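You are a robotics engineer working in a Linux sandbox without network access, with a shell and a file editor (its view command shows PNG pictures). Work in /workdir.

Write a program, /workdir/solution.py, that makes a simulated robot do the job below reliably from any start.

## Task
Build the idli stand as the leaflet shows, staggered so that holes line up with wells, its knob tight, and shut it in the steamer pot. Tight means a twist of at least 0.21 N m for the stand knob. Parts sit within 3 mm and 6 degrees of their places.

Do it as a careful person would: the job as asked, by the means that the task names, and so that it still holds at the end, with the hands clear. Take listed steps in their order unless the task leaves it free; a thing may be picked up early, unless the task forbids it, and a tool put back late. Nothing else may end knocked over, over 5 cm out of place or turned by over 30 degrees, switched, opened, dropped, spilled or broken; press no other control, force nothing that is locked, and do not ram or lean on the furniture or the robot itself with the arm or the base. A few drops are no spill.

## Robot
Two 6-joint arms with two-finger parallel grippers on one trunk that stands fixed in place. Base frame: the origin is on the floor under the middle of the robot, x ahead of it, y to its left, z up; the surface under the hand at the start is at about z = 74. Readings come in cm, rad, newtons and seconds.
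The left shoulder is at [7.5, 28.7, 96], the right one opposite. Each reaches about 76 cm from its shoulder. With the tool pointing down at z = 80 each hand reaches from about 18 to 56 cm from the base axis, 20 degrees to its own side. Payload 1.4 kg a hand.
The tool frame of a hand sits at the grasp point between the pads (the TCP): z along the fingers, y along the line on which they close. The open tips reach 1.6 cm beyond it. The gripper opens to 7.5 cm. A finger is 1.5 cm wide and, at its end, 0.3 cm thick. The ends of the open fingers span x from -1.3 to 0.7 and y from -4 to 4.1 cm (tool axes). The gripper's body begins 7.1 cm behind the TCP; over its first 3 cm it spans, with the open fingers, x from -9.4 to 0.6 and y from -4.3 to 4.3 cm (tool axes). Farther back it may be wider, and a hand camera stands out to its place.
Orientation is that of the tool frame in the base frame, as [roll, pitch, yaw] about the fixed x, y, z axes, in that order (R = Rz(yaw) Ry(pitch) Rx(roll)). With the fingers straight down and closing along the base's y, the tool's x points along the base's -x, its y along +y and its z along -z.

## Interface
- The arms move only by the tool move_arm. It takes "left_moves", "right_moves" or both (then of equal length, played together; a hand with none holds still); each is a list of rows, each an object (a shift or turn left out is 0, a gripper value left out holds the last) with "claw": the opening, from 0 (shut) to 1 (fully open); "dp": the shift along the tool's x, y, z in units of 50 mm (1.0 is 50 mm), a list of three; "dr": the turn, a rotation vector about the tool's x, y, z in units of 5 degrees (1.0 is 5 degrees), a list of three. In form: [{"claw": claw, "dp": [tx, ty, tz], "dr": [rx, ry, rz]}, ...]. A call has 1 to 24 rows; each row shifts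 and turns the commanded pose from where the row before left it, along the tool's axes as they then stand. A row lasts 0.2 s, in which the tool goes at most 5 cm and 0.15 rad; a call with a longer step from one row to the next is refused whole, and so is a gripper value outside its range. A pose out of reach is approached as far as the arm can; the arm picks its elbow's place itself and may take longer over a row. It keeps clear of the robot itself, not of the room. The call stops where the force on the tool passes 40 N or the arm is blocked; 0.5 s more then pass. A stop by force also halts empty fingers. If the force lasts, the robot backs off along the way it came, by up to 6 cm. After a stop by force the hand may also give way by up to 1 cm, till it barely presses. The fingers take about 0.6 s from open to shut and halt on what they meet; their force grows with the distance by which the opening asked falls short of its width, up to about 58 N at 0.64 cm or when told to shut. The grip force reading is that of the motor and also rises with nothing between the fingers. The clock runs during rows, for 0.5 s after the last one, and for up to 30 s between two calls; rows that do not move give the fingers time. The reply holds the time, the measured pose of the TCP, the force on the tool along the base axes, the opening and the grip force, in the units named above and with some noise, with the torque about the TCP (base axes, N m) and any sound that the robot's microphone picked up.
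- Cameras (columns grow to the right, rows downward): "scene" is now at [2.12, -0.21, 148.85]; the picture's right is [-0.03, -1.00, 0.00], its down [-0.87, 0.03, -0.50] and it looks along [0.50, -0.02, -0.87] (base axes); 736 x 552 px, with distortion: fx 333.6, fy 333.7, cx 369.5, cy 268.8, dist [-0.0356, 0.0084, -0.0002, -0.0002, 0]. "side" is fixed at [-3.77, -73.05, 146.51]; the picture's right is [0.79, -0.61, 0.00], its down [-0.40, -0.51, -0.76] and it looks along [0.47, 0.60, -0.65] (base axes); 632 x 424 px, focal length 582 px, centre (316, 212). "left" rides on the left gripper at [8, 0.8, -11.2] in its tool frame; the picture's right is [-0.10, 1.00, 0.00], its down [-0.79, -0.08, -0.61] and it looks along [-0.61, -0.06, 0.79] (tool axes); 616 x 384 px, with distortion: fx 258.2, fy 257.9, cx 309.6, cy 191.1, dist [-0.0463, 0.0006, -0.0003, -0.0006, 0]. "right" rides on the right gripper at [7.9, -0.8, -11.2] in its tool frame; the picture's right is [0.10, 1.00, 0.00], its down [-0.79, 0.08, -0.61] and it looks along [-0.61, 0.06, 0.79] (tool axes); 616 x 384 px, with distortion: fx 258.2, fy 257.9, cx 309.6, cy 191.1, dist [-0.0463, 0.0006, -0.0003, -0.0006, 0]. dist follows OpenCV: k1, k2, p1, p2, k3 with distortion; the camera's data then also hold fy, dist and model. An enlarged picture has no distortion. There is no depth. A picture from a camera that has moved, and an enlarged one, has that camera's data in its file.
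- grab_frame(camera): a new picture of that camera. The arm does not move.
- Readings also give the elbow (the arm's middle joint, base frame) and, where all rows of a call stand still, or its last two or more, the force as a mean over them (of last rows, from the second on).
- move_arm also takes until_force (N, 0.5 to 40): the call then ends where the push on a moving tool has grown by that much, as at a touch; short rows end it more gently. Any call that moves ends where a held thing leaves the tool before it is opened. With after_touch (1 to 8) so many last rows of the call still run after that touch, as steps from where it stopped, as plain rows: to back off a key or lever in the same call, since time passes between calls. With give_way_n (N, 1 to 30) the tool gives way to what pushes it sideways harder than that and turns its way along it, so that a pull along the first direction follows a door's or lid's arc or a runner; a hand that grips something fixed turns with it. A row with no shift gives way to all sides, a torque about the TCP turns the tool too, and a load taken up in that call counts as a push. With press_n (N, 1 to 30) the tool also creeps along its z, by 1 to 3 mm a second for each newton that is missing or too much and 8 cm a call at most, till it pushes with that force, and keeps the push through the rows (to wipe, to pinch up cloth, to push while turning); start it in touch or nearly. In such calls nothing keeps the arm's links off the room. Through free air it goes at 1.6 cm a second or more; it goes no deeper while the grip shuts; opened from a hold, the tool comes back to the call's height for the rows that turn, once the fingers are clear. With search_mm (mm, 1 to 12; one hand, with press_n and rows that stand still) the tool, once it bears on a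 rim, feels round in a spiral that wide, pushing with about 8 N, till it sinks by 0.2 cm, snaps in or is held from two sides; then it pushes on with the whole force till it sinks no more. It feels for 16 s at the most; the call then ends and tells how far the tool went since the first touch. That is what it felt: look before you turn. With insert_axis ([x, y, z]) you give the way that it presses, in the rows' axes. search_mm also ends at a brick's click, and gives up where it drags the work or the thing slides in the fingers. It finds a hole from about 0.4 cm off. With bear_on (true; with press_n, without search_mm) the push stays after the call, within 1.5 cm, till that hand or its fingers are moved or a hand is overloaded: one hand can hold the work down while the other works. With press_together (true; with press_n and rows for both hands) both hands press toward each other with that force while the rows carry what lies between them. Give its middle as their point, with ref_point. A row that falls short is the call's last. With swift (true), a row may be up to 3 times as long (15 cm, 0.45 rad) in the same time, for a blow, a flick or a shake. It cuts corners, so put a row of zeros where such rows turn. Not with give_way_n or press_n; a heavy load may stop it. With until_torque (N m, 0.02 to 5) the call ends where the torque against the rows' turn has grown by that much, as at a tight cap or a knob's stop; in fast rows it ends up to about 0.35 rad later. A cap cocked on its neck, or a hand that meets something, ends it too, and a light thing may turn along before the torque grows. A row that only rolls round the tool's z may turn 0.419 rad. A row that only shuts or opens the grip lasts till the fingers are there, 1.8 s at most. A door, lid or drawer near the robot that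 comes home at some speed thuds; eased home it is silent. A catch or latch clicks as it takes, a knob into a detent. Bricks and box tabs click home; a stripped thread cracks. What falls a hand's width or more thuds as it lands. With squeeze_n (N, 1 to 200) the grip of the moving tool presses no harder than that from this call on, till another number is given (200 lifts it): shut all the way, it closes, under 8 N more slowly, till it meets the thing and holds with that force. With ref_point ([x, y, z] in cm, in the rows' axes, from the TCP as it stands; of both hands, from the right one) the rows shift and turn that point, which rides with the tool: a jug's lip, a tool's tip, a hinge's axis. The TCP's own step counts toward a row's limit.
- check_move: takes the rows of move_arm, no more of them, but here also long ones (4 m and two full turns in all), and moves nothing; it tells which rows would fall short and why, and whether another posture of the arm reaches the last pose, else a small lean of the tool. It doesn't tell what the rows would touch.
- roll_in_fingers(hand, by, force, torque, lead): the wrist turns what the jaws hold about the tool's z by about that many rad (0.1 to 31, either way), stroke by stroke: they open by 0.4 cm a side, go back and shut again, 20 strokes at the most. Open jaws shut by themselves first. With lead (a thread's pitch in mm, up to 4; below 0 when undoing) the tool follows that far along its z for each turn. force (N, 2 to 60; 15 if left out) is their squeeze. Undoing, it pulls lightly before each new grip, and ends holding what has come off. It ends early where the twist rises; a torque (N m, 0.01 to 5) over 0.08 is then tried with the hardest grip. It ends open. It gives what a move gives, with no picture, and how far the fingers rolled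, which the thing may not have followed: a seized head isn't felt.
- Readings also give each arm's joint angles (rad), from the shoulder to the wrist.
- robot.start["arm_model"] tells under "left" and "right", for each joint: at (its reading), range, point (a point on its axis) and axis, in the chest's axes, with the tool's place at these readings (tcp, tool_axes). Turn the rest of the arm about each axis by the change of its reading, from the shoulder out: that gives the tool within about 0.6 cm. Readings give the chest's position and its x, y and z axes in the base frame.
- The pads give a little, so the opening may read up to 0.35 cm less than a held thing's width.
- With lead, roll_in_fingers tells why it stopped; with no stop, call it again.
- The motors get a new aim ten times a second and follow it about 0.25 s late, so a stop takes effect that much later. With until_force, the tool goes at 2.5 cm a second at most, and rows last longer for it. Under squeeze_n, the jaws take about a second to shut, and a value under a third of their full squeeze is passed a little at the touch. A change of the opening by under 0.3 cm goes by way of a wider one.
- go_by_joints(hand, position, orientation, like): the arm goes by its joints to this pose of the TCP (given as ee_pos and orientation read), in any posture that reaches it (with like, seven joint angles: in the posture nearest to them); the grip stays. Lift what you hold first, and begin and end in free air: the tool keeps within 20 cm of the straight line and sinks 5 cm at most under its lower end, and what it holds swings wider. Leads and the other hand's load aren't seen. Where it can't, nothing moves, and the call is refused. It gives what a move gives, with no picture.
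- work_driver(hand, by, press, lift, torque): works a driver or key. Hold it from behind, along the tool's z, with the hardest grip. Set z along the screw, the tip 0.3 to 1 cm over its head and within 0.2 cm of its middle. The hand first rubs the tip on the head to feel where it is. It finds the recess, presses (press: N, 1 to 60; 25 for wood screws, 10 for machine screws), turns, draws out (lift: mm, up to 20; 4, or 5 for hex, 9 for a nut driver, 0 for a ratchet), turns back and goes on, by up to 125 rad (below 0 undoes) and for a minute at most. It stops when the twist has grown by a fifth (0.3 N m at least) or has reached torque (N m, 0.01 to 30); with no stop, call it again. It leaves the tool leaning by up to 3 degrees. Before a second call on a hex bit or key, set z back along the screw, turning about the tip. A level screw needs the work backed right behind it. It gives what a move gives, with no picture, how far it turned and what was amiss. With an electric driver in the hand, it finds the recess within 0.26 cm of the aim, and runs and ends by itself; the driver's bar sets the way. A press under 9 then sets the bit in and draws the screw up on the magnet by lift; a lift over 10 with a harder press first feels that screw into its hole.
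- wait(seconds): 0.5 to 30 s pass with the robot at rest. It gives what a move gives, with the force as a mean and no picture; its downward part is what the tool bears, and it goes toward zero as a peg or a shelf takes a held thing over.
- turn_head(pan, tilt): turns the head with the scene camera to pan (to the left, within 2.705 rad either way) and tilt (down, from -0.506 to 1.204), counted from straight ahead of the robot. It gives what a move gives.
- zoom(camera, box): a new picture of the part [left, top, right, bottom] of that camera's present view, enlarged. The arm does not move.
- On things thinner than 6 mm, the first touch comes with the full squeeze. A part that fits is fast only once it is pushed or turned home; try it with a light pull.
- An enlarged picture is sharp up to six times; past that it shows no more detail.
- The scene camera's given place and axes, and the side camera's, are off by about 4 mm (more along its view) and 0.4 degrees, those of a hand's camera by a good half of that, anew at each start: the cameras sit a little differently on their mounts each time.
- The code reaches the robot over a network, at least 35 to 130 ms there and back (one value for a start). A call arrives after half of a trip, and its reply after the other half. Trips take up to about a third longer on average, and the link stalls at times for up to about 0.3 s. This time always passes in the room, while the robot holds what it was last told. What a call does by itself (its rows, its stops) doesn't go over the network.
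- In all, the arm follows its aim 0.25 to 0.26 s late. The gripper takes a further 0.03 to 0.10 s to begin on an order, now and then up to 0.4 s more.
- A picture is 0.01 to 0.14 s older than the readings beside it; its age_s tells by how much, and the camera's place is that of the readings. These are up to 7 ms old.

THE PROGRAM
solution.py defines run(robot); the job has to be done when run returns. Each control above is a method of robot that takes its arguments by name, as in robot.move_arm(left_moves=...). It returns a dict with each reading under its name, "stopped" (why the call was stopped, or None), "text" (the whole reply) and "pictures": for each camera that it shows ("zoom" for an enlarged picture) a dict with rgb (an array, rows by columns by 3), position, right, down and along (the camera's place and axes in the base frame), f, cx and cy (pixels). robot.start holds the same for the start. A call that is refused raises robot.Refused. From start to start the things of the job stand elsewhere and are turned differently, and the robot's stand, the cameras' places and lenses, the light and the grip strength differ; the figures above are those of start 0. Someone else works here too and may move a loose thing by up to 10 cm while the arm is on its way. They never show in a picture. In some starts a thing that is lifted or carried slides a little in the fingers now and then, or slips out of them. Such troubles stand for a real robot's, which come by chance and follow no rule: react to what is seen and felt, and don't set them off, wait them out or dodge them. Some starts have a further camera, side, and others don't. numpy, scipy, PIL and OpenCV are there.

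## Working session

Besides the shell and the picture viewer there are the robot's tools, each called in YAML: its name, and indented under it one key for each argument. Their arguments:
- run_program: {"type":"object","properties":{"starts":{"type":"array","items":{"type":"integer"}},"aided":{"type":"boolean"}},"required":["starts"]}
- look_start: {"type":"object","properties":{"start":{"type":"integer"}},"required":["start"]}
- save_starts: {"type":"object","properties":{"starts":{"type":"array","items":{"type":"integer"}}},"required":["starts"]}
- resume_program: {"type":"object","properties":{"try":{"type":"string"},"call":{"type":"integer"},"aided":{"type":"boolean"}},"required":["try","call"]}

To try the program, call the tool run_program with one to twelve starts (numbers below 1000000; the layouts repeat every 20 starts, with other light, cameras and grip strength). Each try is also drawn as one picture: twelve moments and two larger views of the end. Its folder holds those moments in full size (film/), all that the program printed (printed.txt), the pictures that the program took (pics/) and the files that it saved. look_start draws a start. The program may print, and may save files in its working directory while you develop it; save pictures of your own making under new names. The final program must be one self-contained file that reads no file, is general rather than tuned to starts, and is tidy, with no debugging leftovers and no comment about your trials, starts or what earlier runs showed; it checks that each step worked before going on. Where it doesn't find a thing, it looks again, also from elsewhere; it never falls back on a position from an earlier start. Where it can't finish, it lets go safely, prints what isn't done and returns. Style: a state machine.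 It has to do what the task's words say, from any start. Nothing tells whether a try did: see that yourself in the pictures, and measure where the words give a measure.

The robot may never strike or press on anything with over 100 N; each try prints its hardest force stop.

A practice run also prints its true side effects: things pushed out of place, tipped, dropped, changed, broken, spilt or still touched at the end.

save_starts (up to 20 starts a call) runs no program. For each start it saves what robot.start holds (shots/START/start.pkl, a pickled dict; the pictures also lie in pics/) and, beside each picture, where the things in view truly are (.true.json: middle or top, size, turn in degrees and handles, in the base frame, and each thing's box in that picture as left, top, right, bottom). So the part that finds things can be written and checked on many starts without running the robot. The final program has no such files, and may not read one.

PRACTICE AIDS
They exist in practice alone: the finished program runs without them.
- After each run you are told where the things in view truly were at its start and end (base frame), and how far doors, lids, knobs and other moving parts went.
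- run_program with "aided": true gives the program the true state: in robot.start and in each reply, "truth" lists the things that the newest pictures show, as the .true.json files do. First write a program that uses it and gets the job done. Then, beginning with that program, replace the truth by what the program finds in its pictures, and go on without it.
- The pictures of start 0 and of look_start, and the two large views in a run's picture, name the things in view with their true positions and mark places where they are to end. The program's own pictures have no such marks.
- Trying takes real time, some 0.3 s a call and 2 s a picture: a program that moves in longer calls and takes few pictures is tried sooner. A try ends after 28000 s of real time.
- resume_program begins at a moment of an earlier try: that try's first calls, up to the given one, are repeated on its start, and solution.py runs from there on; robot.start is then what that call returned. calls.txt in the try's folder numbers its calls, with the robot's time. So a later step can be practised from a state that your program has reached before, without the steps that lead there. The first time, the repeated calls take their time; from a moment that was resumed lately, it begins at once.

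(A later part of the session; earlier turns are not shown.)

```bash
cd /workdir; cat src/a_core.py src/b_vision.py src/c_things.py
```

```text
"""Builds an idli stand as its leaflet shows and shuts it in the steamer pot.

Lengths are in cm and angles in rad. The world frame is the robot's base frame as the head
camera sees it, levelled on the plates that lie on the tray.
"""
import itertools

import cv2
import numpy as np
from scipy.optimize import least_squares
from scipy.spatial import cKDTree
from scipy.spatial.transform import Rotation

UP = np.array([0.0, 0.0, 1.0])
DEG = np.pi / 180
TABLE = 74.0
TRAY_FLOOR = 0.4


class Trouble(Exception):
    """A step did not work; the state machine looks again and may try it anew."""


# ---------------------------------------------------------------- geometry

def rot_x(a):
    c, s = np.cos(a), np.sin(a)
    return np.array([[1.0, 0, 0], [0, c, -s], [0, s, c]])


def rot_y(a):
    c, s = np.cos(a), np.sin(a)
    return np.array([[c, 0, s], [0, 1.0, 0], [-s, 0, c]])


def rot_z(a):
    c, s = np.cos(a), np.sin(a)
    return np.array([[c, -s, 0], [s, c, 0], [0, 0, 1.0]])


def from_rotvec(v):
    return cv2.Rodrigues(np.asarray(v, float))[0]


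def to_rotvec(m):
    return Rotation.from_matrix(m).as_rotvec()


def wrap(a, period=2 * np.pi):
    return (a + period / 2) % period - period / 2


def flat(v):
    """Length of the level part of a vector."""
    v = np.asarray(v)
    return np.hypot(v[..., 0], v[..., 1])


def bearing(v):
    return np.arctan2(v[1], v[0])


def heading(a):
    return np.array([np.cos(a), np.sin(a), 0.0])


class Pose:
    """A rigid frame: its origin p and its axes, the columns of R."""

    def __init__(self, p, R=None):
        self.p = np.array(p, float)
        self.R = np.eye(3) if R is None else np.array(R, float)

    def __matmul__(self, other):
        return Pose(self.p + self.R @ other.p, self.R @ other.R)

    def inverse(self):
        return Pose(-self.R.T @ self.p, self.R.T)

    def apply(self, points):
        return np.asarray(points, float) @ self.R.T + self.p

    def local(self, points):
        return (np.asarray(points, float) - self.p) @ self.R

    def shifted(self, by):
        return Pose(self.p + by, self.R)

    def nudged(self, twist):
        """Shifted by twist[:3] and turned about its origin by twist[3:], along the world's axes."""
        return Pose(self.p + twist[:3], from_rotvec(twist[3:]) @ self.R)

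    def twist_from(self, other):
        return np.r_[self.p - other.p, to_rotvec(self.R @ other.R.T)]

    @property
    def yaw(self):
        return np.arctan2(self.R[1, 0] - self.R[0, 1], self.R[0, 0] + self.R[1, 1])

    @property
    def lean(self):
        return np.arccos(np.clip(self.R[2, 2], -1, 1))


def hand_axes(azimuth, tilt):
    """Tool axes with the fingers closing level and leaning from straight down toward an azimuth."""
    return rot_z(azimuth) @ rot_y(np.pi - tilt)


# ---------------------------------------------------------------- kinematics

UPPER_ARM = 26.4
FOREARM = np.array([-6.0, 0.0, 24.5])
WRIST_LINK = 7.4
WRIST_TO_TCP = np.array([4.41, 0.0, 16.63])
JOINT_LOW = np.array([-2.58, -1.535, 0.45, -1.535, -1.535, -2.059])
JOINT_HIGH = np.array([2.58, 2.059, 3.054, 1.535, 1.535, 2.059])


def arm_frames(base, q):
    """Frames of the shoulder, the elbow, the two wrist joints and the TCP."""
    shoulder = Pose(base + 2.0 * heading(q[0]), rot_z(q[0]) @ rot_y(q[1]))
    elbow = Pose(shoulder.p + UPPER_ARM * shoulder.R[:, 2], shoulder.R @ rot_y(q[2]))
    pitch = Pose(elbow.apply(FOREARM), elbow.R @ rot_y(q[3]))
    wrist = Pose(pitch.p + WRIST_LINK * pitch.R[:, 2], pitch.R @ rot_x(q[4]) @ rot_z(q[5]))
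    return shoulder, elbow, pitch, wrist, Pose(wrist.apply(WRIST_TO_TCP), wrist.R)


def arm_joints(base, tcp):
    """Joint angles for a pose of the TCP; out of reach the arm comes out stretched."""
    wrist = tcp.apply(-WRIST_TO_TCP) - base
    swing = bearing(wrist)
    m = rot_z(-swing) @ tcp.R
    pitch = np.arctan2(m[0, 2], m[2, 2]) % (2 * np.pi)
    out = flat(wrist) - 2.0 - WRIST_LINK * np.sin(pitch)
    up = wrist[2] - WRIST_LINK * np.cos(pitch)
    fore = np.hypot(FOREARM[0], FOREARM[2])
    cos_bend = (out ** 2 + up ** 2 - UPPER_ARM ** 2 - fore ** 2) / (2 * UPPER_ARM * fore)
    bend = np.arccos(np.clip(cos_bend, -1, 1))
    lift = np.arctan2(out, up) - np.arctan2(fore * np.sin(bend), UPPER_ARM + fore * np.cos(bend))
    elbow = bend - np.arctan2(FOREARM[0], FOREARM[2])
    return np.array([swing, lift, elbow, pitch - lift - elbow,
                     -np.arcsin(np.clip(m[1, 2], -1, 1)), np.arctan2(m[1, 0], m[1, 1])])


# ---------------------------------------------------------------- pictures

def picture_pose(picture):
    axes = np.column_stack([picture["right"], picture["down"], picture["along"]])
    return Pose(picture["position"], Rotation.from_matrix(axes).as_matrix())


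class View:
    """A picture with its camera's pose in the world."""

    def __init__(self, picture, pose):
        self.pose = pose
        self.rgb = np.asarray(picture["rgb"], np.float32)
        self.size = np.array(self.rgb.shape[1::-1])
        self.focal = np.array([picture["f"], picture.get("fy", picture["f"])], float)
        self.centre = np.array([picture["cx"], picture["cy"]], float)
        self.dist = np.array(picture.get("dist", np.zeros(5)), float)

    def project(self, points):
        local = self.pose.local(points)
        xy = local[..., :2] / np.maximum(local[..., 2:], 0.1)
        r2 = np.minimum((xy ** 2).sum(-1, keepdims=True), 3.0)
        return xy * (1 + self.dist[0] * r2 + self.dist[1] * r2 ** 2) * self.focal + self.centre

    def rays(self, pixels):
        bent = xy = (np.asarray(pixels, float) - self.centre) / self.focal
        for _ in range(5):
            r2 = (xy ** 2).sum(-1, keepdims=True)
            xy = bent / (1 + self.dist[0] * r2 + self.dist[1] * r2 ** 2)
        return np.concatenate([xy, np.ones_like(xy[..., :1])], -1) @ self.pose.R.T

    def at_height(self, pixels, z):
        rays = self.rays(pixels)
        return self.pose.p + rays * (z - self.pose.p[2]) / rays[..., 2:]

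    def inside(self, pixels, margin=2):
        return ((pixels >= margin) & (pixels < self.size - margin)).all(-1)

    def scale(self, point):
        """Pixels to the cm at a point."""
        return self.focal[0] / max(self.pose.local(point)[2], 1.0)

    def sample(self, pixels, image=None):
        pixels = np.asarray(pixels, np.float32)
        return cv2.remap(self.rgb if image is None else image, pixels[..., 0], pixels[..., 1],
                         cv2.INTER_LINEAR, borderMode=cv2.BORDER_REPLICATE)

    def dark_spots(self, width):
        """Middles of the small dark spots on bright ground, up to a width in pixels."""
        grey = self.rgb.mean(2)
        kernel = cv2.getStructuringElement(cv2.MORPH_ELLIPSE, (int(width) | 1,) * 2)
        ground = cv2.morphologyEx(grey, cv2.MORPH_CLOSE, kernel)
        depth = ground - grey
        mask = (depth > 0.25 * ground) & (ground > 70)
        count, labels, stats, _ = cv2.connectedComponentsWithStats(mask.astype(np.uint8))
        rows, cols = np.nonzero(mask)
        label, weight = labels[rows, cols], depth[rows, cols]
        total = np.bincount(label, weight, count) + 1e-9
        middles = np.column_stack([np.bincount(label, weight * cols, count) / total,
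                                   np.bincount(label, weight * rows, count) / total])
        w, h, area = stats[:, 2], stats[:, 3], stats[:, 4]
        return middles[(area >= 4) & (np.maximum(w, h) < width) & (area > 0.45 * w * h)]


def fit_spots(view, pose, points, sigma, reach):
    """Moves a frame till its points fall on the picture's dark spots.

    sigma holds the prior's six deviations, reach how many pixels the guess may be off.
    Returns the frame and the mask of the points that were matched.
    """
    scale = view.scale(pose.apply(points.mean(0)))
    spots = view.dark_spots(max(9, 1.0 * scale))
    best = pose, np.zeros(len(points), bool)
    if len(spots) < 6:
        return best
    tree = cKDTree(spots)
    tight = max(1.2, 0.06 * scale)

    def pixels(twist):
        return view.project(pose.nudged(twist).apply(points))

    shifts = (spots[None] - pixels(np.zeros(6))[:, None]).reshape(-1, 2)
    shifts = shifts[np.hypot(*shifts.T) < reach]
    if not len(shifts):
        return best
    votes = cKDTree(shifts).query_ball_point(shifts, 0.35 * scale, return_length=True)
    for _ in range(4):
        shift = shifts[np.argmax(votes)]
        votes = np.where(np.hypot(*(shifts - shift).T) < 0.5 * scale, 0, votes)
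        twist = np.zeros(6)
        for gate in (0.55 * scale, 0.45 * scale, 0.3 * scale, 0.15 * scale, tight):
            gap, nearest = tree.query(pixels(twist) + shift)
            used, shift = gap < gate, 0
            if used.sum() < 5:
                break
            target = spots[nearest[used]]
            twist = least_squares(
                lambda t: np.r_[(pixels(t)[used] - target).ravel() / (0.25 * gate), t / sigma],
                twist, loss="soft_l1", x_scale=sigma).x
        else:
            used = tree.query(pixels(twist))[0] < tight
            if used.sum() > best[1].sum():
                best = pose.nudged(twist), used
    return best


# ---------------------------------------------------------------- the things

def ring(radius, z, count=12):
    angles = np.arange(count) * 2 * np.pi / count
    return np.column_stack([radius * np.cos(angles), radius * np.sin(angles), np.full(count, float(z))])


class Kind:
    """A round part. Heights count from its foot, a plate's from the top of its sheet.

    body lists (radius, top) of upright cylinders that enclose it, hull the (radius, height) of
    rings that lead when it is carried. The fingers' tips take it at grip, where it is width thick.
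    """

    def __init__(self, name, body, hull=(), grip=0.0, width=0.0, squeeze=0.0, weight=0.0):
        self.name, self.body, self.grip, self.width = name, body, grip, width
        self.squeeze, self.weight = squeeze, weight
        self.hull = np.vstack([np.zeros((0, 3))] + [ring(r, z, 20 if r > 2 else 4) for r, z in hull])
        self.radius = body[0][0]
        self.opening = width + 1.5


ROD_TOP = 16.3
COLLAR_TOP = 1.6
SPACER_HEIGHT = 2.0
HUB_TOP = 1.2
HUB_FOOT = -0.1
PLATE_FOOT = -1.1
KNOB_HEIGHT = 3.3
POT_RIM = 15.5
LID_TOP = 7.7

SPACER = Kind("spacer", [(0.8, SPACER_HEIGHT)], [(0.8, 0)], 0.8, 1.6, 30, 0.2)
PLATE = Kind("plate", [(7.65, 0.2), (0.9, HUB_TOP)], [(7.65, -0.3), (6.0, PLATE_FOOT)], 0.3, 1.8, 50, 1.5)
KNOB = Kind("knob", [(1.5, KNOB_HEIGHT)], [(1.0, 0)], 2.1, 3.0, 40, 0.2)
STAND = Kind("stand", [(5.6, 1.0), (1.0, COLLAR_TOP), (0.9, ROD_TOP)], [(5.6, 0)], ROD_TOP - 1.0, 0.6, 58, 1.2)
LID = Kind("lid", [(9.1, 1.6), (7.5, 3.2), (5.0, 4.7), (1.7, LID_TOP + 0.3)], [(9.1, 0)], 6.0, 3.2, 50, 1.0)
POT = Kind("pot", [(9.1, POT_RIM), (12.0, POT_RIM - 1.5)])


class Thing:
    def __init__(self, kind, pose):
        self.kind, self.pose = kind, pose

    @property
    def p(self):
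        return self.pose.p

    def cylinders(self):
        return [(self.p[0], self.p[1], radius, self.p[2] + top) for radius, top in self.kind.body]
```

```bash
cd /workdir; cat src/d_arm.py
```

```text
# ---------------------------------------------------------------- the arms

FULL_OPENING = 7.5
STIFFNESS = np.array([8000, 8000, 8000, 4000, 1000, 1000])  # N cm to the rad
TIP = np.array([0.7, 0.0, 1.6])  # between the fingers' foremost corners, in the TCP's frame

# Joint offsets, base shift, camera shift, camera turn and the give of four joints under gravity.
ERROR_MEAN = np.r_[np.zeros(15), np.array([0.2, 0.3, 0.5, 0.1]) * DEG]
ERROR_SIGMA = np.r_[np.array([0.7, 1, 1, 4, 3, 4]) * DEG, 1.5, 1, 1, [0.3] * 3,
                    [0.3 * DEG] * 3, np.array([0.2, 0.5, 0.4, 0.3]) * DEG]


class Arm:
    """One arm with its gripper and camera. Poses given to it are those of the fingers' tip."""

    def __init__(self, robot, side):
        self.robot, self.side = robot, side
        start = robot.start
        axis = start["arm_model"][side]["point"][0]
        self.base = np.array([axis[0], axis[1], 0.0]) + start["chest position"]
        self.error = ERROR_MEAN.copy()
        self.tip = TIP.copy()
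        self.take_readings(start)
        self.aim, self.goal = self.reading, self.pose
        self.trim = np.zeros(6)
        self.weight = 0.0
        self.mount = self.reading.inverse() @ picture_pose(start["pictures"][side])
        self.lens = View(start["pictures"][side], Pose(np.zeros(3)))

    def take_readings(self, reply):
        turn = Rotation.from_euler("xyz", reply[self.side + "_orientation"])
        self.reading = Pose(reply[self.side + "_ee_pos"], turn.as_matrix())
        self.opening = reply[self.side + "_gripper_width"]
        self.force = np.array(reply[self.side + "_force"])
        self.torque = np.array(reply[self.side + "_wrist_torque"])
        self.stopped = reply["stopped"] or ("out of reach" if "out of reach" in reply["text"] else None)

    # From the motors' readings to true poses and back.

    @staticmethod
    def joint_errors(q, error):
        fore = q[1] + q[2]
        hand = np.sin(fore + q[3]) * np.cos(q[4])
        elbow = 0.98 * np.sin(fore) - 0.24 * np.cos(fore) + 0.3 * hand
        loads = np.array([1.3 * np.sin(q[1]) + elbow, elbow, hand, np.sin(q[4])])
        return error[:6] + np.r_[0, loads * error[15:], 0]

    def true_tcp(self, reading, error):
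        q = arm_joints(self.base, reading)
        return arm_frames(self.base + error[6:9], q + self.joint_errors(q, error))[-1]

    def true_mount(self, error):
        return self.mount.nudged(error[9:15])

    def camera_pose(self, reading, error):
        return self.true_tcp(reading, error) @ self.true_mount(error)

    def joints_for(self, pose):
        """The motors' angles that bring the tip to a pose."""
        q = arm_joints(self.base + self.error[6:9], pose @ Pose(-self.tip))
        return q - self.joint_errors(q - self.error[:6], self.error)

    def margin(self, pose):
        """How far the nearest joint stays from its end at a pose; below 0 out of reach."""
        q = self.joints_for(pose)
        return min((q - JOINT_LOW).min(), (JOINT_HIGH - q).min())

    @property
    def pose(self):
        return self.true_tcp(self.reading, self.error) @ Pose(self.tip)

    @property
    def eye(self):
        """The camera's pose in the tip's frame."""
        return Pose(-self.tip) @ self.true_mount(self.error)

    # Moving.

    def aim_for(self, pose):
        """The command for a pose, led by as much as the soft joints give under the load."""
        q = self.joints_for(pose.nudged(self.trim))
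        shoulder, elbow, pitch, wrist, tcp = arm_frames(self.base, q)
        hinges = [(shoulder, 1), (elbow, 1), (pitch, 1), (pitch, 0), (wrist, 2)]
        lift = [np.cross(frame.R[:, axis], tcp.apply(self.tip) - frame.p)[2] for frame, axis in hinges]
        return arm_frames(self.base, q + self.weight * np.r_[0, lift] / STIFFNESS)[-1]

    def rows_through(self, aims):
        steps = [last.inverse() @ aim for last, aim in zip([self.aim] + aims, aims)]
        return [{"dp": (step.p / 5).tolist(), "dr": (to_rotvec(step.R) / (5 * DEG)).tolist()} for step in steps]

    def allows(self, poses):
        """Asks the robot whether the arm can pass through the poses."""
        rows = self.rows_through([self.aim_for(pose) for pose in poses])
        return "fall short" not in self.robot.check_move(**{self.side + "_moves": rows})["text"]

    def send(self, rows, **options):
        self.take_readings(self.robot.move_arm(**{self.side + "_moves": rows}, **options))
        if self.stopped:
            self.aim, self.goal, self.trim = self.reading, self.pose, np.zeros(6)
        return not self.stopped

    def follow(self, poses, opening=None, **options):
        """Passes through the poses, one to a row; tells whether it came through unstopped."""
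        aims = []
        for pose in poses:
            last = aims[-1] if aims else self.aim
            twist = self.aim_for(pose).twist_from(last)
            count = int(max(np.linalg.norm(twist[:3]) / 4.8, np.linalg.norm(twist[3:]) / 0.145)) + 1
            aims += [last.nudged(twist * (k + 1) / count) for k in range(count)]
        self.goal = poses[-1]
        for first in range(0, len(aims), 24):
            rows = self.rows_through(aims[first:first + 24])
            self.aim = aims[first:first + 24][-1]
            if opening is not None:
                rows[0]["claw"] = opening / FULL_OPENING
            if not self.send(rows, **options):
                return False
        return True

    def slide(self, to, speed=8.0, **options):
        """Goes straight to a pose, at a speed in cm a second."""
        twist = to.twist_from(self.goal)
        length = max(np.linalg.norm(twist[:3]), 25 * np.linalg.norm(twist[3:]))
        count = int(length / (0.2 * speed)) + 1
        return self.follow([self.goal.nudged(twist * (k + 1) / count) for k in range(count)], **options)

    @property
    def lag(self):
        """The twist from where the tip is to where it should be."""
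        return self.goal.twist_from(self.pose)

    def settle(self, within=0.05, tries=4):
        """In free air, leads the command by what the joints fall short, till the tip is at its goal."""
        for _ in range(tries):
            if np.linalg.norm(self.lag[:3]) < within:
                break
            self.trim = self.trim + np.clip(0.8 * self.lag, -1.5, 1.5)
            self.follow([self.goal] * 2)

    def bear(self, weight, steps=4):
        """Takes up a weight in newtons where the hand is; below 0 it presses down."""
        for self.weight in np.linspace(self.weight, weight, steps + 1)[1:]:
            self.follow([self.goal])

    def rest(self, rows=2):
        self.send([{}] * rows)

    def grip(self, opening, **options):
        self.send([{"claw": min(opening / FULL_OPENING, 1.0)}, {}, {}], **options)

    # Looking.

    def look(self, point=None, radius=None):
        """The camera's whole view, or an enlarged one of a ball about a point."""
        self.lens.pose = self.camera_pose(self.reading, self.error)
        picture = take_picture(self.robot, self.side, self.lens, point, radius)
        self.reading = picture_pose(picture) @ self.mount.inverse()
        return View(picture, self.camera_pose(self.reading, self.error))

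    def calibrate(self, sightings):
        """Fits the arm's errors to pairs of a reading and the camera's true pose."""
        noise = np.r_[[0.1] * 3, [0.15 * DEG] * 3]

        def misfit(error):
            misses = [self.camera_pose(reading, error).twist_from(seen) / noise for reading, seen in sightings]
            return np.r_[np.concatenate(misses), (error - ERROR_MEAN) / ERROR_SIGMA]

        fit = least_squares(misfit, self.error, x_scale=ERROR_SIGMA, loss="soft_l1", f_scale=2.0)
        self.error = fit.x
        self.goal = self.true_tcp(self.aim, self.error) @ Pose(self.tip)
        return np.abs(fit.fun[:6 * len(sightings)]).reshape(-1, 6).max(1)


def take_picture(robot, camera, lens, point=None, radius=None):
    if point is None:
        return robot.grab_frame(camera=camera)["pictures"][camera]
    half = np.clip(radius * lens.scale(point), lens.size[1] / 12, lens.size[1] / 2) * lens.size / lens.size[1]
    middle = np.clip(lens.project(point), half, lens.size - half)
    box = np.r_[middle - half, middle + half]
    return robot.zoom(camera=camera, box=[int(round(v)) for v in box])["pictures"]["zoom"]


class Head:
    """The scene camera; level is the correction that its given pose needs."""

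    def __init__(self, robot):
        self.robot = robot
        self.level = Pose(np.zeros(3))
        self.lens = View(robot.start["pictures"]["scene"], picture_pose(robot.start["pictures"]["scene"]))

    def look(self, point=None, radius=None):
        picture = take_picture(self.robot, "scene", self.lens, point, radius)
        view = View(picture, self.level @ picture_pose(picture))
        if point is None:
            self.lens = view
        return view

    def correct(self, by):
        self.level = by @ self.level
        self.lens.pose = by @ self.lens.pose
```

```bash
cd /workdir; cat src/e_plan.py; cat tools/dev.py; cat tools/build.sh tools/lib.py
```

```text
# ---------------------------------------------------------------- planning

PLATFORM_FRONT, PLATFORM_TOP = 16.5, 90.0
ROD_ROOM = 7.8  # from the fingers' tip to the gripper's body
TILTS = np.array([-14, -4, 6, 16, 25, 33, 40, 47]) * DEG
SWINGS = np.arange(-120, 121, 12) * DEG


def hand_balls(opening):
    """The hand as balls (x, y, z, radius) in the frame of the fingers' tip."""
    balls = []
    for depth in (0.2, 1.0, 2.0, 3.3, 5.0, 6.8, 8.7):
        radius = 0.15 + 0.11 * depth
        for x in np.linspace(-radius, radius - 1.0 - depth, 2 + int(depth / 2)):
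            balls += [(x, side * (opening / 2 + radius), -depth, radius) for side in (-1, 1)]
    balls += [(x, y, -10.2, 1.7) for x in (-1.4, -3.8, -6.2, -8.6) for y in (-2.9, 0, 2.9)]
    balls += [(x, 0, -13.6, 1.3) for x in (-0.5, 1.5, 3.5, 5.5)]
    return np.array(balls + [(7.9, 0, -13.6, 2.2), (-5.1, 0, -14.5, 3.6), (-5.1, 0, -18.2, 4.5)])


def grasp_pose(point, azimuth, tilt):
    """The tip's pose that brings the pads round an upright axis, reaching down to a point on it."""
    back = 0.55 * (np.cos(tilt) - np.sin(tilt))
    return Pose(point - back * heading(azimuth) + max(-np.sin(tilt) - 0.1, 0) * UP, hand_axes(azimuth, tilt))


def stance(arm, pose):
    """A pose as reach, bearing and height from the arm's base, swing against that bearing and tilt."""
    offset = pose.p - arm.base
    azimuth = bearing(pose.R[:, 1]) - np.pi / 2
    return np.array([flat(offset), bearing(offset), pose.p[2], wrap(azimuth - bearing(offset)),
                     np.arctan2(pose.R[:, 2] @ heading(azimuth), -pose.R[2, 2])])


def pose_at(arm, reach, direction, height, swing, tilt):
    return Pose(np.r_[(arm.base + reach * heading(direction))[:2], height], hand_axes(direction + swing, tilt))


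class Room:
    """What stands in the way: upright cylinders (x, y, radius, top) and, behind them, a leaning wall."""

    def __init__(self, cylinders, back):
        self.cylinders = np.array(list(cylinders) + [(6, y, 8.0, 101) for y in (-30, 30)], float)
        self.back = back

    def gap(self, points, radii=0.0):
        """The least distance from the balls to anything."""
        out = flat(points[:, None, :2] - self.cylinders[:, :2]) - self.cylinders[:, 2]
        over = points[:, None, 2] - self.cylinders[:, 3]
        platform = np.column_stack([points[:, 0] - PLATFORM_FRONT, points[:, 2] - PLATFORM_TOP])
        out, over = np.c_[out, platform[:, 0]], np.c_[over, platform[:, 1]]
        gaps = np.where((out > 0) & (over > 0), np.hypot(out, over), np.maximum(out, over)).min(1)
        wall = self.back + 0.3 * (points[:, 2] - TABLE) - points[:, 0]
        return (np.minimum(gaps, wall) - radii).min()

    def clearance(self, arm, pose, balls, load=None):
        """The least gap of the arm at a pose and of its load, points in the tip's frame."""
        _, elbow, pitch, _, _ = arm_frames(arm.base + arm.error[6:9], arm_joints(arm.base, pose @ Pose(-TIP)))
        points = np.vstack([pose.apply(balls[:, :3]), np.linspace(pitch.p, elbow.p, 5)[:3]])
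        radii = np.r_[balls[:, 3], 5.5, 4.5, 4.5]
        bulky = radii > 1.2
        floor = (points[bulky, 2] - radii[bulky]).min() - TABLE - 0.8
        gap = min(floor, self.gap(points, radii))
        return gap if load is None else min(gap, self.gap(pose.apply(load)))

    def cost(self, arm, poses, balls, load=None):
        """How awkward the worst of the poses is; infinite where one can't be taken."""
        margin = min(arm.margin(pose) for pose in poses)
        if margin < 0.06:
            return np.inf
        gap = min(self.clearance(arm, pose, balls, load) for pose in poses)
        if gap < 0.15:
            return np.inf
        return 6 * max(0.35 - margin, 0) + 1.5 * max(1.6 - gap, 0) ** 2 + 0.25 * stance(arm, poses[0])[3] ** 2

    def route(self, arm, start, end, balls, load=None, speed=20.0):
        """Poses, one to a row, that lead clear of everything from one pose to another, or None."""
        first, last = stance(arm, start), stance(arm, end)
        needed = [min(self.clearance(arm, pose, balls, load) - 0.1, 2.0) for pose in (start, end)]
        lowest = max(first[2], last[2])
        for height in [lowest] + [z for z in (87, 94, 98, 103, 108, 112) if z > lowest]:
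            for inward in (0, 3, 7):
                corners = [first, first.copy(), last.copy(), last]
                for corner in corners[1:3]:
                    corner[2] = height
                    corner[0] += np.clip(42 - corner[0], -inward, inward)
                path = []
                for a, b in zip(corners, corners[1:]):
                    count = int(np.ceil(np.linalg.norm((b - a) * [1, 40, 1, 15, 25]) / 1.5))
                    path += [pose_at(arm, *(a + (b - a) * (k + 1) / count)) for k in range(count)]
                if all(arm.margin(pose) > 0.02 and self.clearance(arm, pose, balls, load) > min(
                        2.0, *(gap + 0.15 * flat(pose.p - tip.p) for gap, tip in zip(needed, (start, end))))
                       for pose in path[:-1]):
                    return paced(path[:-1] + [end], start, speed)
        return None


def paced(path, start, speed):
    """Thins a path of small steps out to rows, starting and ending gently."""
    path = [start] + path
    steps = np.array([b.twist_from(a) for a, b in zip(path, path[1:])])
    lengths = np.maximum(np.linalg.norm(steps[:, :3], axis=1), 25 * np.linalg.norm(steps[:, 3:], axis=1))
    marks = np.r_[0, np.cumsum(lengths + 1e-6)]
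    rows, done = [], 0.0
    while done < marks[-1]:
        done = min(done + min(0.2 * speed, 0.8 + 0.7 * done, 0.8 + 0.4 * (marks[-1] - done)), marks[-1])
        k = min(np.searchsorted(marks, done) - 1, len(steps) - 1)
        rows.append(path[k].nudged(steps[k] * (done - marks[k]) / (marks[k + 1] - marks[k])))
    return rows


import pickle, builtins
np.set_printoptions(precision=2,suppress=True,linewidth=200)
_log=open('log.txt','w')
def log(*a): builtins.print(*a,file=_log,flush=True)
HOLES=np.array([r*heading((a+k)*DEG) for k in (0,120,240) for r,a in [(4.0,0),(5.2,-8),(5.2,8),(6.4,-14),(6.4,0),(6.4,14)]])
class Spy:
    def __init__(s,robot): s.r=robot; s.start=robot.start; s.Refused=robot.Refused; s.last=robot.start; s.n=0; s.truth=robot.start.get('truth')
    def __getattr__(s,name):
        def call(**kw):
            s.n+=1; s.last=getattr(s.r,name)(**kw)
            if s.last.get('pictures') and 'truth' in s.last: s.truth=s.last['truth']
            extra=[l for l in s.last['text'].split('\n') if not l.startswith(('left_','right_','left joints','right joints','chest','head','time','stops so far'))]
            if name not in ('zoom','grab_frame','check_move') and (s.last.get('stopped') or extra): log('  !',s.n,name,s.last.get('stopped'),extra)
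            if name=='move_arm' and ARMS: JL.append([(x.side,arm_joints(x.base,x.aim),np.array(s.last[x.side+'_joint angles']),x.weight,np.array(s.last[x.side+'_force'])) for x in ARMS if x.side+'_moves' in kw][0])
            return s.last
        return call
def show(a,tag=''):
    log(a.robot.n,tag,a.side,a.pose.p,'miss',a.lag/[1,1,1,DEG,DEG,DEG],'F',a.force,'T',a.torque,'w',a.opening,a.stopped)
def arc(a,p,az,tilt,**kw):
    to=Pose(p,hand_axes(az,tilt)); s=a.goal; tw=to.twist_from(s)
    m=min(a.margin(s.nudged(tw*k/10)) for k in range(1,11))
    if m<0: log('MARGIN',m,p,az,tilt)
    return a.slide(to,speed=kw.pop('speed',18),**kw)
def truth(robot,name): return [t for t in robot.truth if t['name']==name]
def park(a):
    sg=np.sign(a.base[1]); 
    if a.goal.p[1]*sg<20: arc(a,[33,24*sg,100],0,30*DEG)
    arc(a,[20,52*sg,100],sg*50*DEG,20*DEG)
def setup(robot):
    robot=Spy(robot); L,R=Arm(robot,'left'),Arm(robot,'right'); H=Head(robot); ARMS.extend([L,R])
    park(L); park(R); H.look(); T=robot.truth; P=[]
    for t in truth(robot,'idli plate'):
        v=H.look(t['centre'],9.5); p,u=fit_spots(v,Pose(t['centre'],rot_z((t['yaw']+30)*DEG)),HOLES,np.array([1,1,1,.05,.05,.05]),50); P.append((p,t))
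    E=np.array([p.p for p,t in P]); X=np.array([[*t['centre'][:2],75.5] for p,t in P])
    r=Rotation.align_vectors(X-X.mean(0),E-E.mean(0))[0].as_matrix(); by=Pose(X.mean(0)-r@E.mean(0),r); H.correct(by)
    marks=np.vstack([(by@p).apply(HOLES) for p,t in P]); C=X
    for a in (L,R):
        sg=np.sign(a.base[1]); arc(a,[33,24*sg,100],0,30*DEG); cand=[]
        for x,y,daz,tilt in itertools.product(range(24,58,8),range(0,45,8) if sg>0 else range(-12,16,8),(-30,0,30),(0,20,40)):
            p=np.array([x,y,95.]); az=bearing(C.mean(0)-p)+daz*DEG; q=Pose(p,hand_axes(az,tilt*DEG))
            if a.margin(q)<0.3 or flat(p-a.base)<26 or abs(wrap(az-bearing(p-a.base)))>1.6: continue
            d=(q@a.eye).local(C); u=d[:,:2]/d[:,2:]; vis=(d[:,2]>0)&(u[:,1]<-0.2)&(u[:,1]>-0.65)&(abs(u[:,0])<1)
            if vis.sum()>=2: cand.append((a.joints_for(q)*[2,2,1,1,2,1],p,az,tilt*DEG,C[vis].mean(0)))
        Q=np.array([c[0] for c in cand]); pick=[int(np.argmin(np.linalg.norm(Q-Q.mean(0),axis=1)))]
        while len(pick)<7: pick.append(int(np.argmax(np.linalg.norm(Q[:,None]-Q[pick],axis=2).min(1))))
        S=[]; m=None
        for i in sorted(pick,key=lambda i:Q[i,5]):
            _,p,az,tilt,c=cand[i]; arc(a,p,az,tilt); a.rest(); v=a.look(c,12)
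            pivot=Pose(v.pose.p); w,u=fit_spots(v,pivot,pivot.local(marks),np.array([2,2,2,.1,.1,.1]),0.15*v.focal[0])
            if u.sum()>=18: S.append((a.reading,pivot@w.inverse()@v.pose)); m=a.calibrate(S)
            log(a.side,'cal',u.sum(),m)
        log(a.side,a.error/np.r_[[DEG]*6,[1]*6,[DEG]*7])
        tips=a.look(a.pose.p,4.0); KEEP.append((a.side,'tips',tips,a.pose,a.opening))
        park(a)
    return robot,L,R,H,T
KEEP=[]; ARMS=[]; JL=[]
def dump():
    pickle.dump(JL,open('joints.pkl','wb'))
    pickle.dump([[ (dict(rgb=x.rgb.astype(np.uint8),f=x.focal[0],fy=x.focal[1],cx=x.centre[0],cy=x.centre[1],dist=x.dist,p=x.pose.p,R=x.pose.R) if isinstance(x,View) else dict(p=x.p,R=x.R) if isinstance(x,Pose) else x) for x in k] for k in KEEP],open('keep.pkl','wb'))
#!/bin/bash
cd /workdir; cat src/*.py "$@" > solution.py; python3 -m py_compile solution.py && rm -rf __pycache__
import sys,pickle,glob,json,numpy as np
exec(''.join(open(f).read() for f in sorted(glob.glob('/workdir/src/*.py'))))
np.set_printoptions(precision=2,suppress=True,linewidth=200)
```

```bash
cd /workdir; cat tools/e8lib.py tools/e8.py; echo ------; cat tools/e9.py; echo -----; cat tools/e11.py; echo ----; cat tools/e12.py; echo; cat tools/embed.py tools/res.py tools/tile.py tools/keep.py
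```

```text
NAMES={'idli stand':STAND,'spacer sleeve':SPACER,'idli plate':PLATE,'stand knob':KNOB,'steamer lid':LID,'steamer pot':POT}
def things(robot,H):
    H.look(); out=[]
    for t in robot.truth:
        k=NAMES.get(t['name'])
        if k: out.append(Thing(k,Pose([*t['centre'][:2],t['foot_top_z'][1]-HUB_TOP if k is PLATE else t['foot_top_z'][0]],rot_z(t['yaw']*DEG))))
    return out
def room(TH,*without): return Room([c for t in TH if t not in without for c in t.cylinders()],[t for t in TH if t.kind is POT][0].p[0]+12)
def travel(a,rm,end,w,load=None,speed=20,**kw):
    a.trim=np.zeros(6); path=rm.route(a,a.goal,end,hand_balls(w),load,speed); assert path,'no route'; assert a.follow(path,**kw),a.stopped
def run(robot):
    try: go(robot)
    finally: dump()
NAMES={'idli stand':STAND,'spacer sleeve':SPACER,'idli plate':PLATE,'stand knob':KNOB,'steamer lid':LID,'steamer pot':POT}
def things(robot,H):
    H.look(); out=[]
    for t in robot.truth:
        k=NAMES.get(t['name'])
        if k: out.append(Thing(k,Pose([*t['centre'][:2],t['foot_top_z'][1]-HUB_TOP if k is PLATE else t['foot_top_z'][0]],rot_z(t['yaw']*DEG))))
    return out
def room(TH,*without): return Room([c for t in TH if t not in without for c in t.cylinders()],[t for t in TH if t.kind is POT][0].p[0]+12)
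def travel(a,rm,end,w,load=None,speed=20,**kw):
    a.trim=np.zeros(6); path=rm.route(a,a.goal,end,hand_balls(w),load,speed); assert path,'no route'; assert a.follow(path,**kw),a.stopped
def best_az(rm,arms,tilts,points,w,fn=None):
    c=[]
    for a in arms:
        for t in tilts:
            for s in SWINGS:
                az=bearing(points[0]-a.base)+s; c.append((rm.cost(a,[grasp_pose(p,az,t) for p in points],hand_balls(w)),a.side,t,az))
    return sorted(x for x in c if x[0]<99)
def go(robot):
    robot,L,R,H,T=setup(robot); A={'left':L,'right':R}
    def brief(n,f=lambda t:True): return [(t['centre'],t['yaw'],t['tilt'],t['foot_top_z']) for t in truth(robot,n) if f(t)]
    def pick(a,th,az,t,TH,tag,grip=None,weight=None):
        k=th.kind; g=grasp_pose(th.p+(grip or k.grip)*UP,az,t); travel(a,room(TH),g.shifted(3*UP),k.opening,opening=k.opening); a.settle(); a.slide(g,4); a.settle(); show(a,tag+' at'); KEEP.append((tag+' at',a.look(g.p,3),a.pose))
        a.grip(0,squeeze_n=k.squeeze); show(a,tag+' shut'); held=a.pose.inverse()@th.pose; a.bear(weight or k.weight,2); show(a,'borne'); a.slide(g.shifted(3*UP),4); show(a,tag+' up'); KEEP.append((tag+' held',a.look(a.pose.p,9 if k in(PLATE,LID,STAND) else 3),a.pose)); return held
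    def home(a,TH):
        a.weight=0; sg=np.sign(a.base[1]); travel(a,room(TH),Pose([20,52*sg,100],hand_axes(sg*50*DEG,20*DEG)),a.opening,speed=24)
    seat=TABLE+COLLAR_TOP; yaw=None
    for k in [SPACER,PLATE]*4+[KNOB]:
        TH=things(robot,H); st=[t for t in TH if t.kind is STAND][0]; S=st.p; on=[t for t in TH if flat(t.p-S)<1]; c=[]
        foot=HUB_FOOT if k is PLATE else 0; over=S+(ROD_TOP+1-foot+k.grip)*UP; tipseat=seat-foot+k.grip
        for th in [t for t in TH if t.kind is k and t not in on]:
            for c1,side,t,az in best_az(room(TH,th),[L,R],TILTS,[th.p+k.grip*UP,th.p+(3+k.grip)*UP],k.opening):
                a=A[side]; low=max(tipseat,TABLE+ROD_TOP-ROD_ROOM/np.cos(t)+0.5); b=bearing(S-a.base)
                az1=b if k is not PLATE or yaw is None else b+wrap(yaw+60*DEG-th.pose.yaw+az-b,120*DEG)
                c2=room(TH,th,st).cost(a,[grasp_pose(over+UP,az1,t),grasp_pose(np.r_[S[:2],low],az1,t)],hand_balls(k.opening))
                c.append((c1+c2-(20 if k is SPACER and flat(th.p-S)<13 and th.p[0]>S[0] else 0)+(low-tipseat)+(3*abs(t-16*DEG) if k is KNOB else 0),len(c),th,a,t,az,az1,low))
        cost,_,th,a,t,az,az1,low=min(c); tag='%s%.0f'%(k.name,seat); log(tag,th.p,a.side,'cost',cost,'tilt',t/DEG,'swing',(az-bearing(th.p-a.base))/DEG,(az1-bearing(S-a.base))/DEG,'drop',low-tipseat)
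        held=pick(a,th,az,t,TH,tag); g=grasp_pose(over,az1,t); travel(a,room(TH,th),g.shifted(1.2*UP),k.width,held.apply(k.hull),speed=12); show(a,'arrived'); a.slide(g,4); a.settle()
        h=[t for t in things(robot,H) if t.kind is k and t.p[2]>89.5]; log('over',[x.p-S for x in h])
        if h: a.slide(g.shifted(np.r_[(S-h[0].p)[:2],0])); a.settle()
        KEEP.append((tag+' over',a.look(g.p-UP,3),a.pose))
        if k is KNOB: break
        a.slide(a.goal.shifted(-2.5*UP),2); show(a,'in'); a.slide(a.goal.shifted((low-a.pose.p[2])*UP),4); show(a,'low')
        a.grip(k.opening); show(a,'open'); a.weight=0; a.slide(a.goal.shifted((93-a.goal.p[2])*UP),8); home(a,[t for t in TH if t is not th])
        h=[t for t in things(robot,H) if t.kind is k and flat(t.p-S)<1]; h=max(h,key=lambda t:t.p[2]); near=lambda t:flat(np.array(t['centre'])-S)<1
        log(tag,'ON',brief('idli plate',near),brief('spacer sleeve',near),brief('idli stand')); KEEP.append((tag+' on',H.look(S+10*UP,11)))
        seat=h.p[2]+(HUB_TOP if k is PLATE else SPACER_HEIGHT)
        if k is PLATE: yaw=h.pose.yaw
    for i in range(8):
        a.slide(a.goal.shifted(-0.4*UP),2); show(a,'knob down'); H.look(); log(brief('stand knob'))
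        if a.lag[2]<-0.7: break
    KEEP.append(('knob on',a.look(a.pose.p-UP,3),a.pose)); a.rest()
    pickle.dump(dict(n=robot.n,S=S,side=a.side,level=(H.level.p,H.level.R),arms={x.side:(x.error,x.aim.p,x.aim.R,x.goal.p,x.goal.R,x.trim,x.weight) for x in (L,R)}),open('state.pkl','wb'))
------
def go(robot):
    robot,L,R,H=revive(robot); a=R; S=np.array([46.4,-4.0,0])
    def st():
        H.look(); f=lambda n:[(t['centre'],t['yaw'],t['tilt']) for t in truth(robot,n)]
        log('   knob',f('stand knob'),'stand',f('idli stand'),'plates',[t['yaw'] for t in sorted(truth(robot,'idli plate'),key=lambda t:t['centre'][2])])
    z=a.pose.p[2]; b=bearing(S-a.base); t=25*DEG
    def at(s): return grasp_pose(np.r_[S[:2],z],b+s*DEG,t)
    def sweep(s0,s1,step=7,**kw): return a.follow([at(s) for s in np.linspace(s0,s1,int(abs(s1-s0)/step)+2)[1:]],**kw)
    a.trim[:]=0; sweep(0,-45); show(a,'turned'); st()
    for k in range(26):
        a.grip(4.2); sweep(-45,45,8); a.settle(0.1,2); a.grip(0,squeeze_n=40); show(a,'grip'); ok=sweep(45,-45,until_torque=0.3); show(a,'turned'); st()
        z=truth(robot,'stand knob')[0]['centre'][2]+0.2
        if not ok: break
    KEEP.append(('knob',a.look(a.pose.p-UP,3),a.pose)); a.rest(); save(robot,L,R,H,S=S)
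-----
exec_e8=1
def go(robot):
    robot,L,R,H=revive(robot); a=R; S=np.array([46.7,-4.4,0])
    def brief(n): return [(t['centre'],t['yaw'],t['tilt']) for t in truth(robot,n)]
    z=90.6; b=bearing(S-a.base); t=25*DEG
    def at(s): return grasp_pose(np.r_[S[:2],z],b+s*DEG,t)
    def sweep(s0,s1,step=7,**kw): return a.follow([at(s) for s in np.linspace(s0,s1,int(abs(s1-s0)/step)+2)[1:]],**kw)
    a.grip(4.4); a.trim[:]=0; sweep(-45,30,8); a.settle(); a.grip(0,squeeze_n=58); a.bear(-20,3)
    for s in (20,10,0,-10,-20): sweep(s+10,s,2.5); show(a,'tight')
    a.bear(0,2); a.grip(4.4); a.slide(a.goal.shifted(4*UP)); TH=things(robot,H); log(brief('stand knob'),brief('idli plate'))
    knob=[t for t in TH if t.kind is KNOB][0]; pot=[t for t in TH if t.kind is POT][0]; lid=[t for t in TH if t.kind is LID][0]; S=np.r_[knob.p[:2],TABLE]
    rm=Room([(*pot.p[:2],9.1,89.5),(*S[:2],7.65,87.8)]+lid.cylinders(),63); t=50*DEG; gz=knob.p[2]+2.0
    g=grasp_pose(np.r_[S[:2],gz],bearing(S-a.base),t); travel(a,rm,g.shifted(3*UP),4.5,opening=4.5); a.settle(); a.slide(g,3); a.settle(); KEEP.append(('at',a.look(g.p,9),a.pose)); a.grip(0,squeeze_n=58); show(a,'shut')
    for w in (4,8,11): a.bear(w,1); show(a,'bear %d'%w)
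    a.slide(g.shifted(2*UP),3); show(a,'up2'); H.look(); log(brief('stand knob'),brief('idli plate')[:1]); KEEP.append(('up2',a.look(),a.pose))
    top=g.shifted(17.3*UP); log('margin',a.margin(top)); a.slide(top,6); show(a,'top'); a.settle(); show(a,'top'); H.look(); log(brief('stand knob'),brief('idli stand'))
    P=np.r_[pot.p[:2],gz+17.3]; g2=grasp_pose(P,bearing(P-a.base),t); log('margin',a.margin(g2)); a.slide(g2,6); a.settle(); show(a,'over'); H.look(); log(brief('stand knob'),brief('idli stand'),brief('idli plate'),pot.p); KEEP.append(('over',H.look(P-12*UP,16),a.pose)); KEEP.append(('over hand',a.look(),a.pose))
    for dz in (5,10,14,16,17,17.6,18.2):
        a.slide(g2.shifted(-dz*UP),5); show(a,'down'); H.look(); log(brief('stand knob'))
        if dz==14: KEEP.append(('in',H.look(P-19*UP,12),a.pose)); KEEP.append(('in hand',a.look(),a.pose)); a.settle()
    a.goal=a.goal.shifted(0.5*UP); a.bear(0,3); show(a,'set'); a.grip(4.5); a.slide(a.goal.shifted(5*UP)); rm=Room([(*pot.p[:2],9.1,89.5),(*pot.p[:2],1.5,93)]+lid.cylinders(),63)
    travel(a,rm,Pose([20,-52,100],hand_axes(-50*DEG,20*DEG)),4.5); H.look(); log('IN POT',brief('stand knob'),brief('idli plate'),brief('steamer pot'),[t['foot_top_z'] for t in truth(robot,'stand knob')]); KEEP.append(('in pot',H.look(pot.p+14*UP,13)))
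    t=25*DEG; g=grasp_pose(lid.p+LID.grip*UP,bearing(lid.p-a.base),t); travel(a,rm,g.shifted(3*UP),5,opening=5); a.settle(); a.slide(g,3); a.settle(); KEEP.append(('lid at',a.look(),a.pose)); a.grip(0,squeeze_n=50); a.bear(1.6,1); held=a.pose.inverse()@lid.pose; a.slide(g.shifted(3*UP),4); show(a,'lid up')
    g2=grasp_pose(pot.p+(POT_RIM+LID.grip)*UP,bearing(pot.p-a.base),t); rm=Room([(*pot.p[:2],9.1,89.5),(*pot.p[:2],1.5,93)],63); travel(a,rm,g2.shifted(5*UP),3.2,held.apply(LID.hull),speed=12); a.settle(); H.look(); log(brief('steamer lid')); KEEP.append(('lid over',a.look(),a.pose)); KEEP.append(('lid over',H.look(pot.p+18*UP,13)))
    for dz in (2,1,0.3,-0.4,-1.0,-1.6): a.slide(g2.shifted(dz*UP),3); show(a,'lid down'); H.look(); log(brief('steamer lid'))
    a.goal=Pose([*a.goal.p[:2],a.pose.p[2]],a.goal.R); a.bear(0,1); a.grip(5); a.slide(a.goal.shifted(4*UP)); travel(a,rm,Pose([20,-52,104],hand_axes(-50*DEG,20*DEG)),4.5); H.look(); log('END',brief('steamer lid'),[t['foot_top_z'] for t in truth(robot,'steamer lid')]); KEEP.append(('end',H.look(pot.p+14*UP,13)))
----
def run(robot):
    try: go(robot)
    finally: pickle.dump(D,open('data.pkl','wb'))
D=[]
def rec(tag,v,robot,**kw):
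    D.append(dict(tag=tag,png=cv2.imencode('.png',v.rgb.astype(np.uint8))[1],f=v.focal[0],fy=v.focal[1],cx=v.centre[0],cy=v.centre[1],dist=v.dist,p=v.pose.p,R=v.pose.R,truth=robot.truth,**kw)); return v
def go(robot):
    robot=Spy(robot); L,R=Arm(robot,'left'),Arm(robot,'right'); H=Head(robot); robot.turn_head(pan=-0.05,tilt=1.05)
    park(L); park(R); rec('scene',H.look(),robot); P=[]
    for y in (-38,-4,30): rec('tile',H.look(np.array([41,y,75.]),25),robot)
    H.look(); TH=things(robot,H); T=robot.truth
    for t in [t for t in T if t['name']=='idli plate']:
        v=rec('plate',H.look(t['centre'],9.5),robot,at=t['centre']); p,u=fit_spots(v,Pose(t['centre'],rot_z((t['yaw']+30)*DEG)),HOLES,np.array([1,1,1,.05,.05,.05]),50); P.append((p,t))
    for t in TH:
        if t.kind in (STAND,POT,LID,KNOB): rec(t.kind.name,H.look(t.p+{STAND:7,POT:13,LID:3,KNOB:2}[t.kind]*UP,{STAND:10,POT:13,LID:11,KNOB:3}[t.kind]),robot,at=t.p)
    E=np.array([p.p for p,t in P]); X=np.array([[*t['centre'][:2],t['centre'][2]] for p,t in P])
    r=Rotation.align_vectors(X-X.mean(0),E-E.mean(0))[0].as_matrix(); by=Pose(X.mean(0)-r@E.mean(0),r); H.correct(by); D.append(dict(tag='level',p=by.p,R=by.R,plates=[((by@p).p,(by@p).R) for p,t in P]))
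    marks=np.vstack([(by@p).apply(HOLES) for p,t in P]); C=X
    for a in (L,R):
        sg=np.sign(a.base[1]); arc(a,[33,24*sg,100],0,30*DEG); cand=[]
        for x,y,daz,tilt in itertools.product(range(24,58,8),range(0,45,8) if sg>0 else range(-12,16,8),(-30,0,30),(0,20,40)):
            p=np.array([x,y,95.]); az=bearing(C.mean(0)-p)+daz*DEG; q=Pose(p,hand_axes(az,tilt*DEG))
            if a.margin(q)<0.3 or flat(p-a.base)<26 or abs(wrap(az-bearing(p-a.base)))>1.6: continue
            d=(q@a.eye).local(C); u=d[:,:2]/d[:,2:]; vis=(d[:,2]>0)&(u[:,1]<-0.2)&(u[:,1]>-0.65)&(abs(u[:,0])<1)
            if vis.sum()>=2: cand.append((a.joints_for(q)*[2,2,1,1,2,1],p,az,tilt*DEG,C[vis].mean(0)))
        Q=np.array([c[0] for c in cand]); pick=[int(np.argmin(np.linalg.norm(Q-Q.mean(0),axis=1)))]
        while len(pick)<7: pick.append(int(np.argmax(np.linalg.norm(Q[:,None]-Q[pick],axis=2).min(1))))
        S=[]
        for i in sorted(pick,key=lambda i:Q[i,5]):
            _,p,az,tilt,c=cand[i]; arc(a,p,az,tilt); v=a.look(c,12); raw=a.camera_pose(a.reading,ERROR_MEAN)
            pivot=Pose(v.pose.p); w,u=fit_spots(v,pivot,pivot.local(marks),np.array([2,2,2,.1,.1,.1]),0.15*v.focal[0]); seen=pivot@w.inverse()@v.pose
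            rec('cal',v,robot,side=a.side,reading=(a.reading.p,a.reading.R),raw=(raw.p,raw.R),seen=(seen.p,seen.R),n=u.sum())
            if u.sum()>=18: S.append((a.reading,seen)); a.calibrate(S)
        D.append(dict(tag='arm',side=a.side,error=a.error,mount=(a.mount.p,a.mount.R),base=a.base,n=len(S)))
        if len(S)>=4:
            rng=np.random.default_rng(int(robot.start['left_ee_pos'][0]*100))
            for k in ([PLATE,STAND] if a is L else [SPACER,SPACER,KNOB,LID,STAND]):
                opts=[t for t in TH if t.kind is k]; th=opts[rng.integers(len(opts))]; top=th.p+(ROD_TOP+2 if k is STAND else k.grip)*UP; w=3.1 if k is STAND else k.opening
                c=[(room(TH,th).cost(a,[grasp_pose(top+dz*UP,az,t) for dz in (0,6.5)],hand_balls(w))+rng.uniform(0,1),t,az) for t in TILTS[2:] for az in bearing(top-a.base)+SWINGS[::2]]
                c0,t,az=min(c)
                if c0>4: continue
                g=grasp_pose(top,az,t); a.trim=np.zeros(6); path=room(TH).route(a,a.goal,g.shifted(6.5*UP),hand_balls(w))
                if not path: continue
                a.follow(path,opening=w); rad={PLATE:9,LID:10}.get(k,3)
                rec('hover',a.look(top-(2 if k is STAND else 0)*UP,rad),robot,kind=k.name,at=th.p,yaw=th.pose.yaw,tip=(a.pose.p,a.pose.R),w=a.opening,tilt=t)
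                now=[np.array(x['centre']) for x in robot.truth if NAMES.get(x['name']) is k]
                if now and min(flat(x-th.p) for x in now)>0.4: log('MOVED',k.name); TH=things(robot,H); continue
                a.slide(g,8); rec('near',a.look(top-(2 if k is STAND else 0)*UP,rad),robot,kind=k.name,at=th.p,yaw=th.pose.yaw,tip=(a.pose.p,a.pose.R),w=a.opening,tilt=t); a.slide(g.shifted(6.5*UP),14)
        a.follow(room(TH).route(a,a.goal,Pose([20,52*sg,100],hand_axes(sg*50*DEG,20*DEG)),hand_balls(a.opening)))

import sys,pickle,base64,zlib,numpy as np
st=pickle.load(open(sys.argv[1],'rb')); s=pickle.load(open(f'/workdir/shots/{sys.argv[2]}/start.pkl','rb'))
for p in s['pictures'].values(): p['rgb']=np.zeros_like(p['rgb'])
print('import base64,zlib,pickle\nSTATE,START=pickle.loads(zlib.decompress(base64.b64decode(%r)))'%base64.b64encode(zlib.compress(pickle.dumps((st,s)))))
def revive(robot):
    now=robot.start; robot=Spy(robot); robot.start=START; L,R=Arm(robot,'left'),Arm(robot,'right'); H=Head(robot); H.correct(Pose(*STATE['level']))
    for a in (L,R):
        e,ap,aR,gp,gR,a.trim,a.weight=STATE['arms'][a.side]; a.error=e; a.aim=Pose(ap,aR); a.goal=Pose(gp,gR); a.take_readings(now)
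    return robot,L,R,H
def save(robot,L,R,H,**kw):
    pickle.dump(dict(n=robot.n,level=(H.level.p,H.level.R),arms={x.side:(x.error,x.aim.p,x.aim.R,x.goal.p,x.goal.R,x.trim,x.weight) for x in (L,R)},**kw),open('state.pkl','wb'))
def run(robot):
    try: go(robot)
    finally: dump()
import sys,cv2,numpy as np,glob
# usage: tile.py out cols width files...
out,cols,w=sys.argv[1],int(sys.argv[2]),int(sys.argv[3]); ims=[]
for f in sys.argv[4:]:
    im=cv2.imread(f); s=w/im.shape[1]
    im=cv2.resize(im,None,fx=s,fy=s,interpolation=cv2.INTER_AREA if s<1 else cv2.INTER_CUBIC)
    cv2.putText(im,f.split('/')[-1][:-4],(4,16),0,0.5,(0,255,255),1); ims.append(im)
rows=[]
for i in range(0,len(ims),cols):
    g=ims[i:i+cols]; h=max(a.shape[0] for a in g); R=np.zeros((h,w*cols,3),np.uint8)
    for j,a in enumerate(g): R[:a.shape[0],j*w:j*w+min(w,a.shape[1])]=a[:,:w]
    rows.append(R)
cv2.imwrite(out,np.vstack(rows))
import pickle,sys,cv2,numpy as np
# keep.py run out cols width [indices]
K=pickle.load(open(sys.argv[1]+'/keep.pkl','rb')); cols,w=int(sys.argv[3]),int(sys.argv[4]); ims=[]
for i in ([int(a) for a in sys.argv[5:]] or range(len(K))):
    k=K[i]; v=[x for x in k if isinstance(x,dict) and 'rgb' in x][0]; im=v['rgb'][...,::-1]; s=w/im.shape[1]
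    if v['R'][2,1]>0: im=im[::-1,::-1]
    im=cv2.resize(np.ascontiguousarray(im),None,fx=s,fy=s,interpolation=cv2.INTER_AREA if s<1 else cv2.INTER_CUBIC); cv2.putText(im,f'{i} {k[0]}',(4,16),0,0.5,(0,255,255),1); ims.append(im)
rows=[]
for i in range(0,len(ims),cols):
    g=ims[i:i+cols]; h=max(a.shape[0] for a in g); R=np.zeros((h,w*cols,3),np.uint8)
    for j,a in enumerate(g): R[:a.shape[0],j*w:j*w+min(w,a.shape[1])]=a[:,:w]
    rows.append(R)
cv2.imwrite(sys.argv[2],np.vstack(rows))
```

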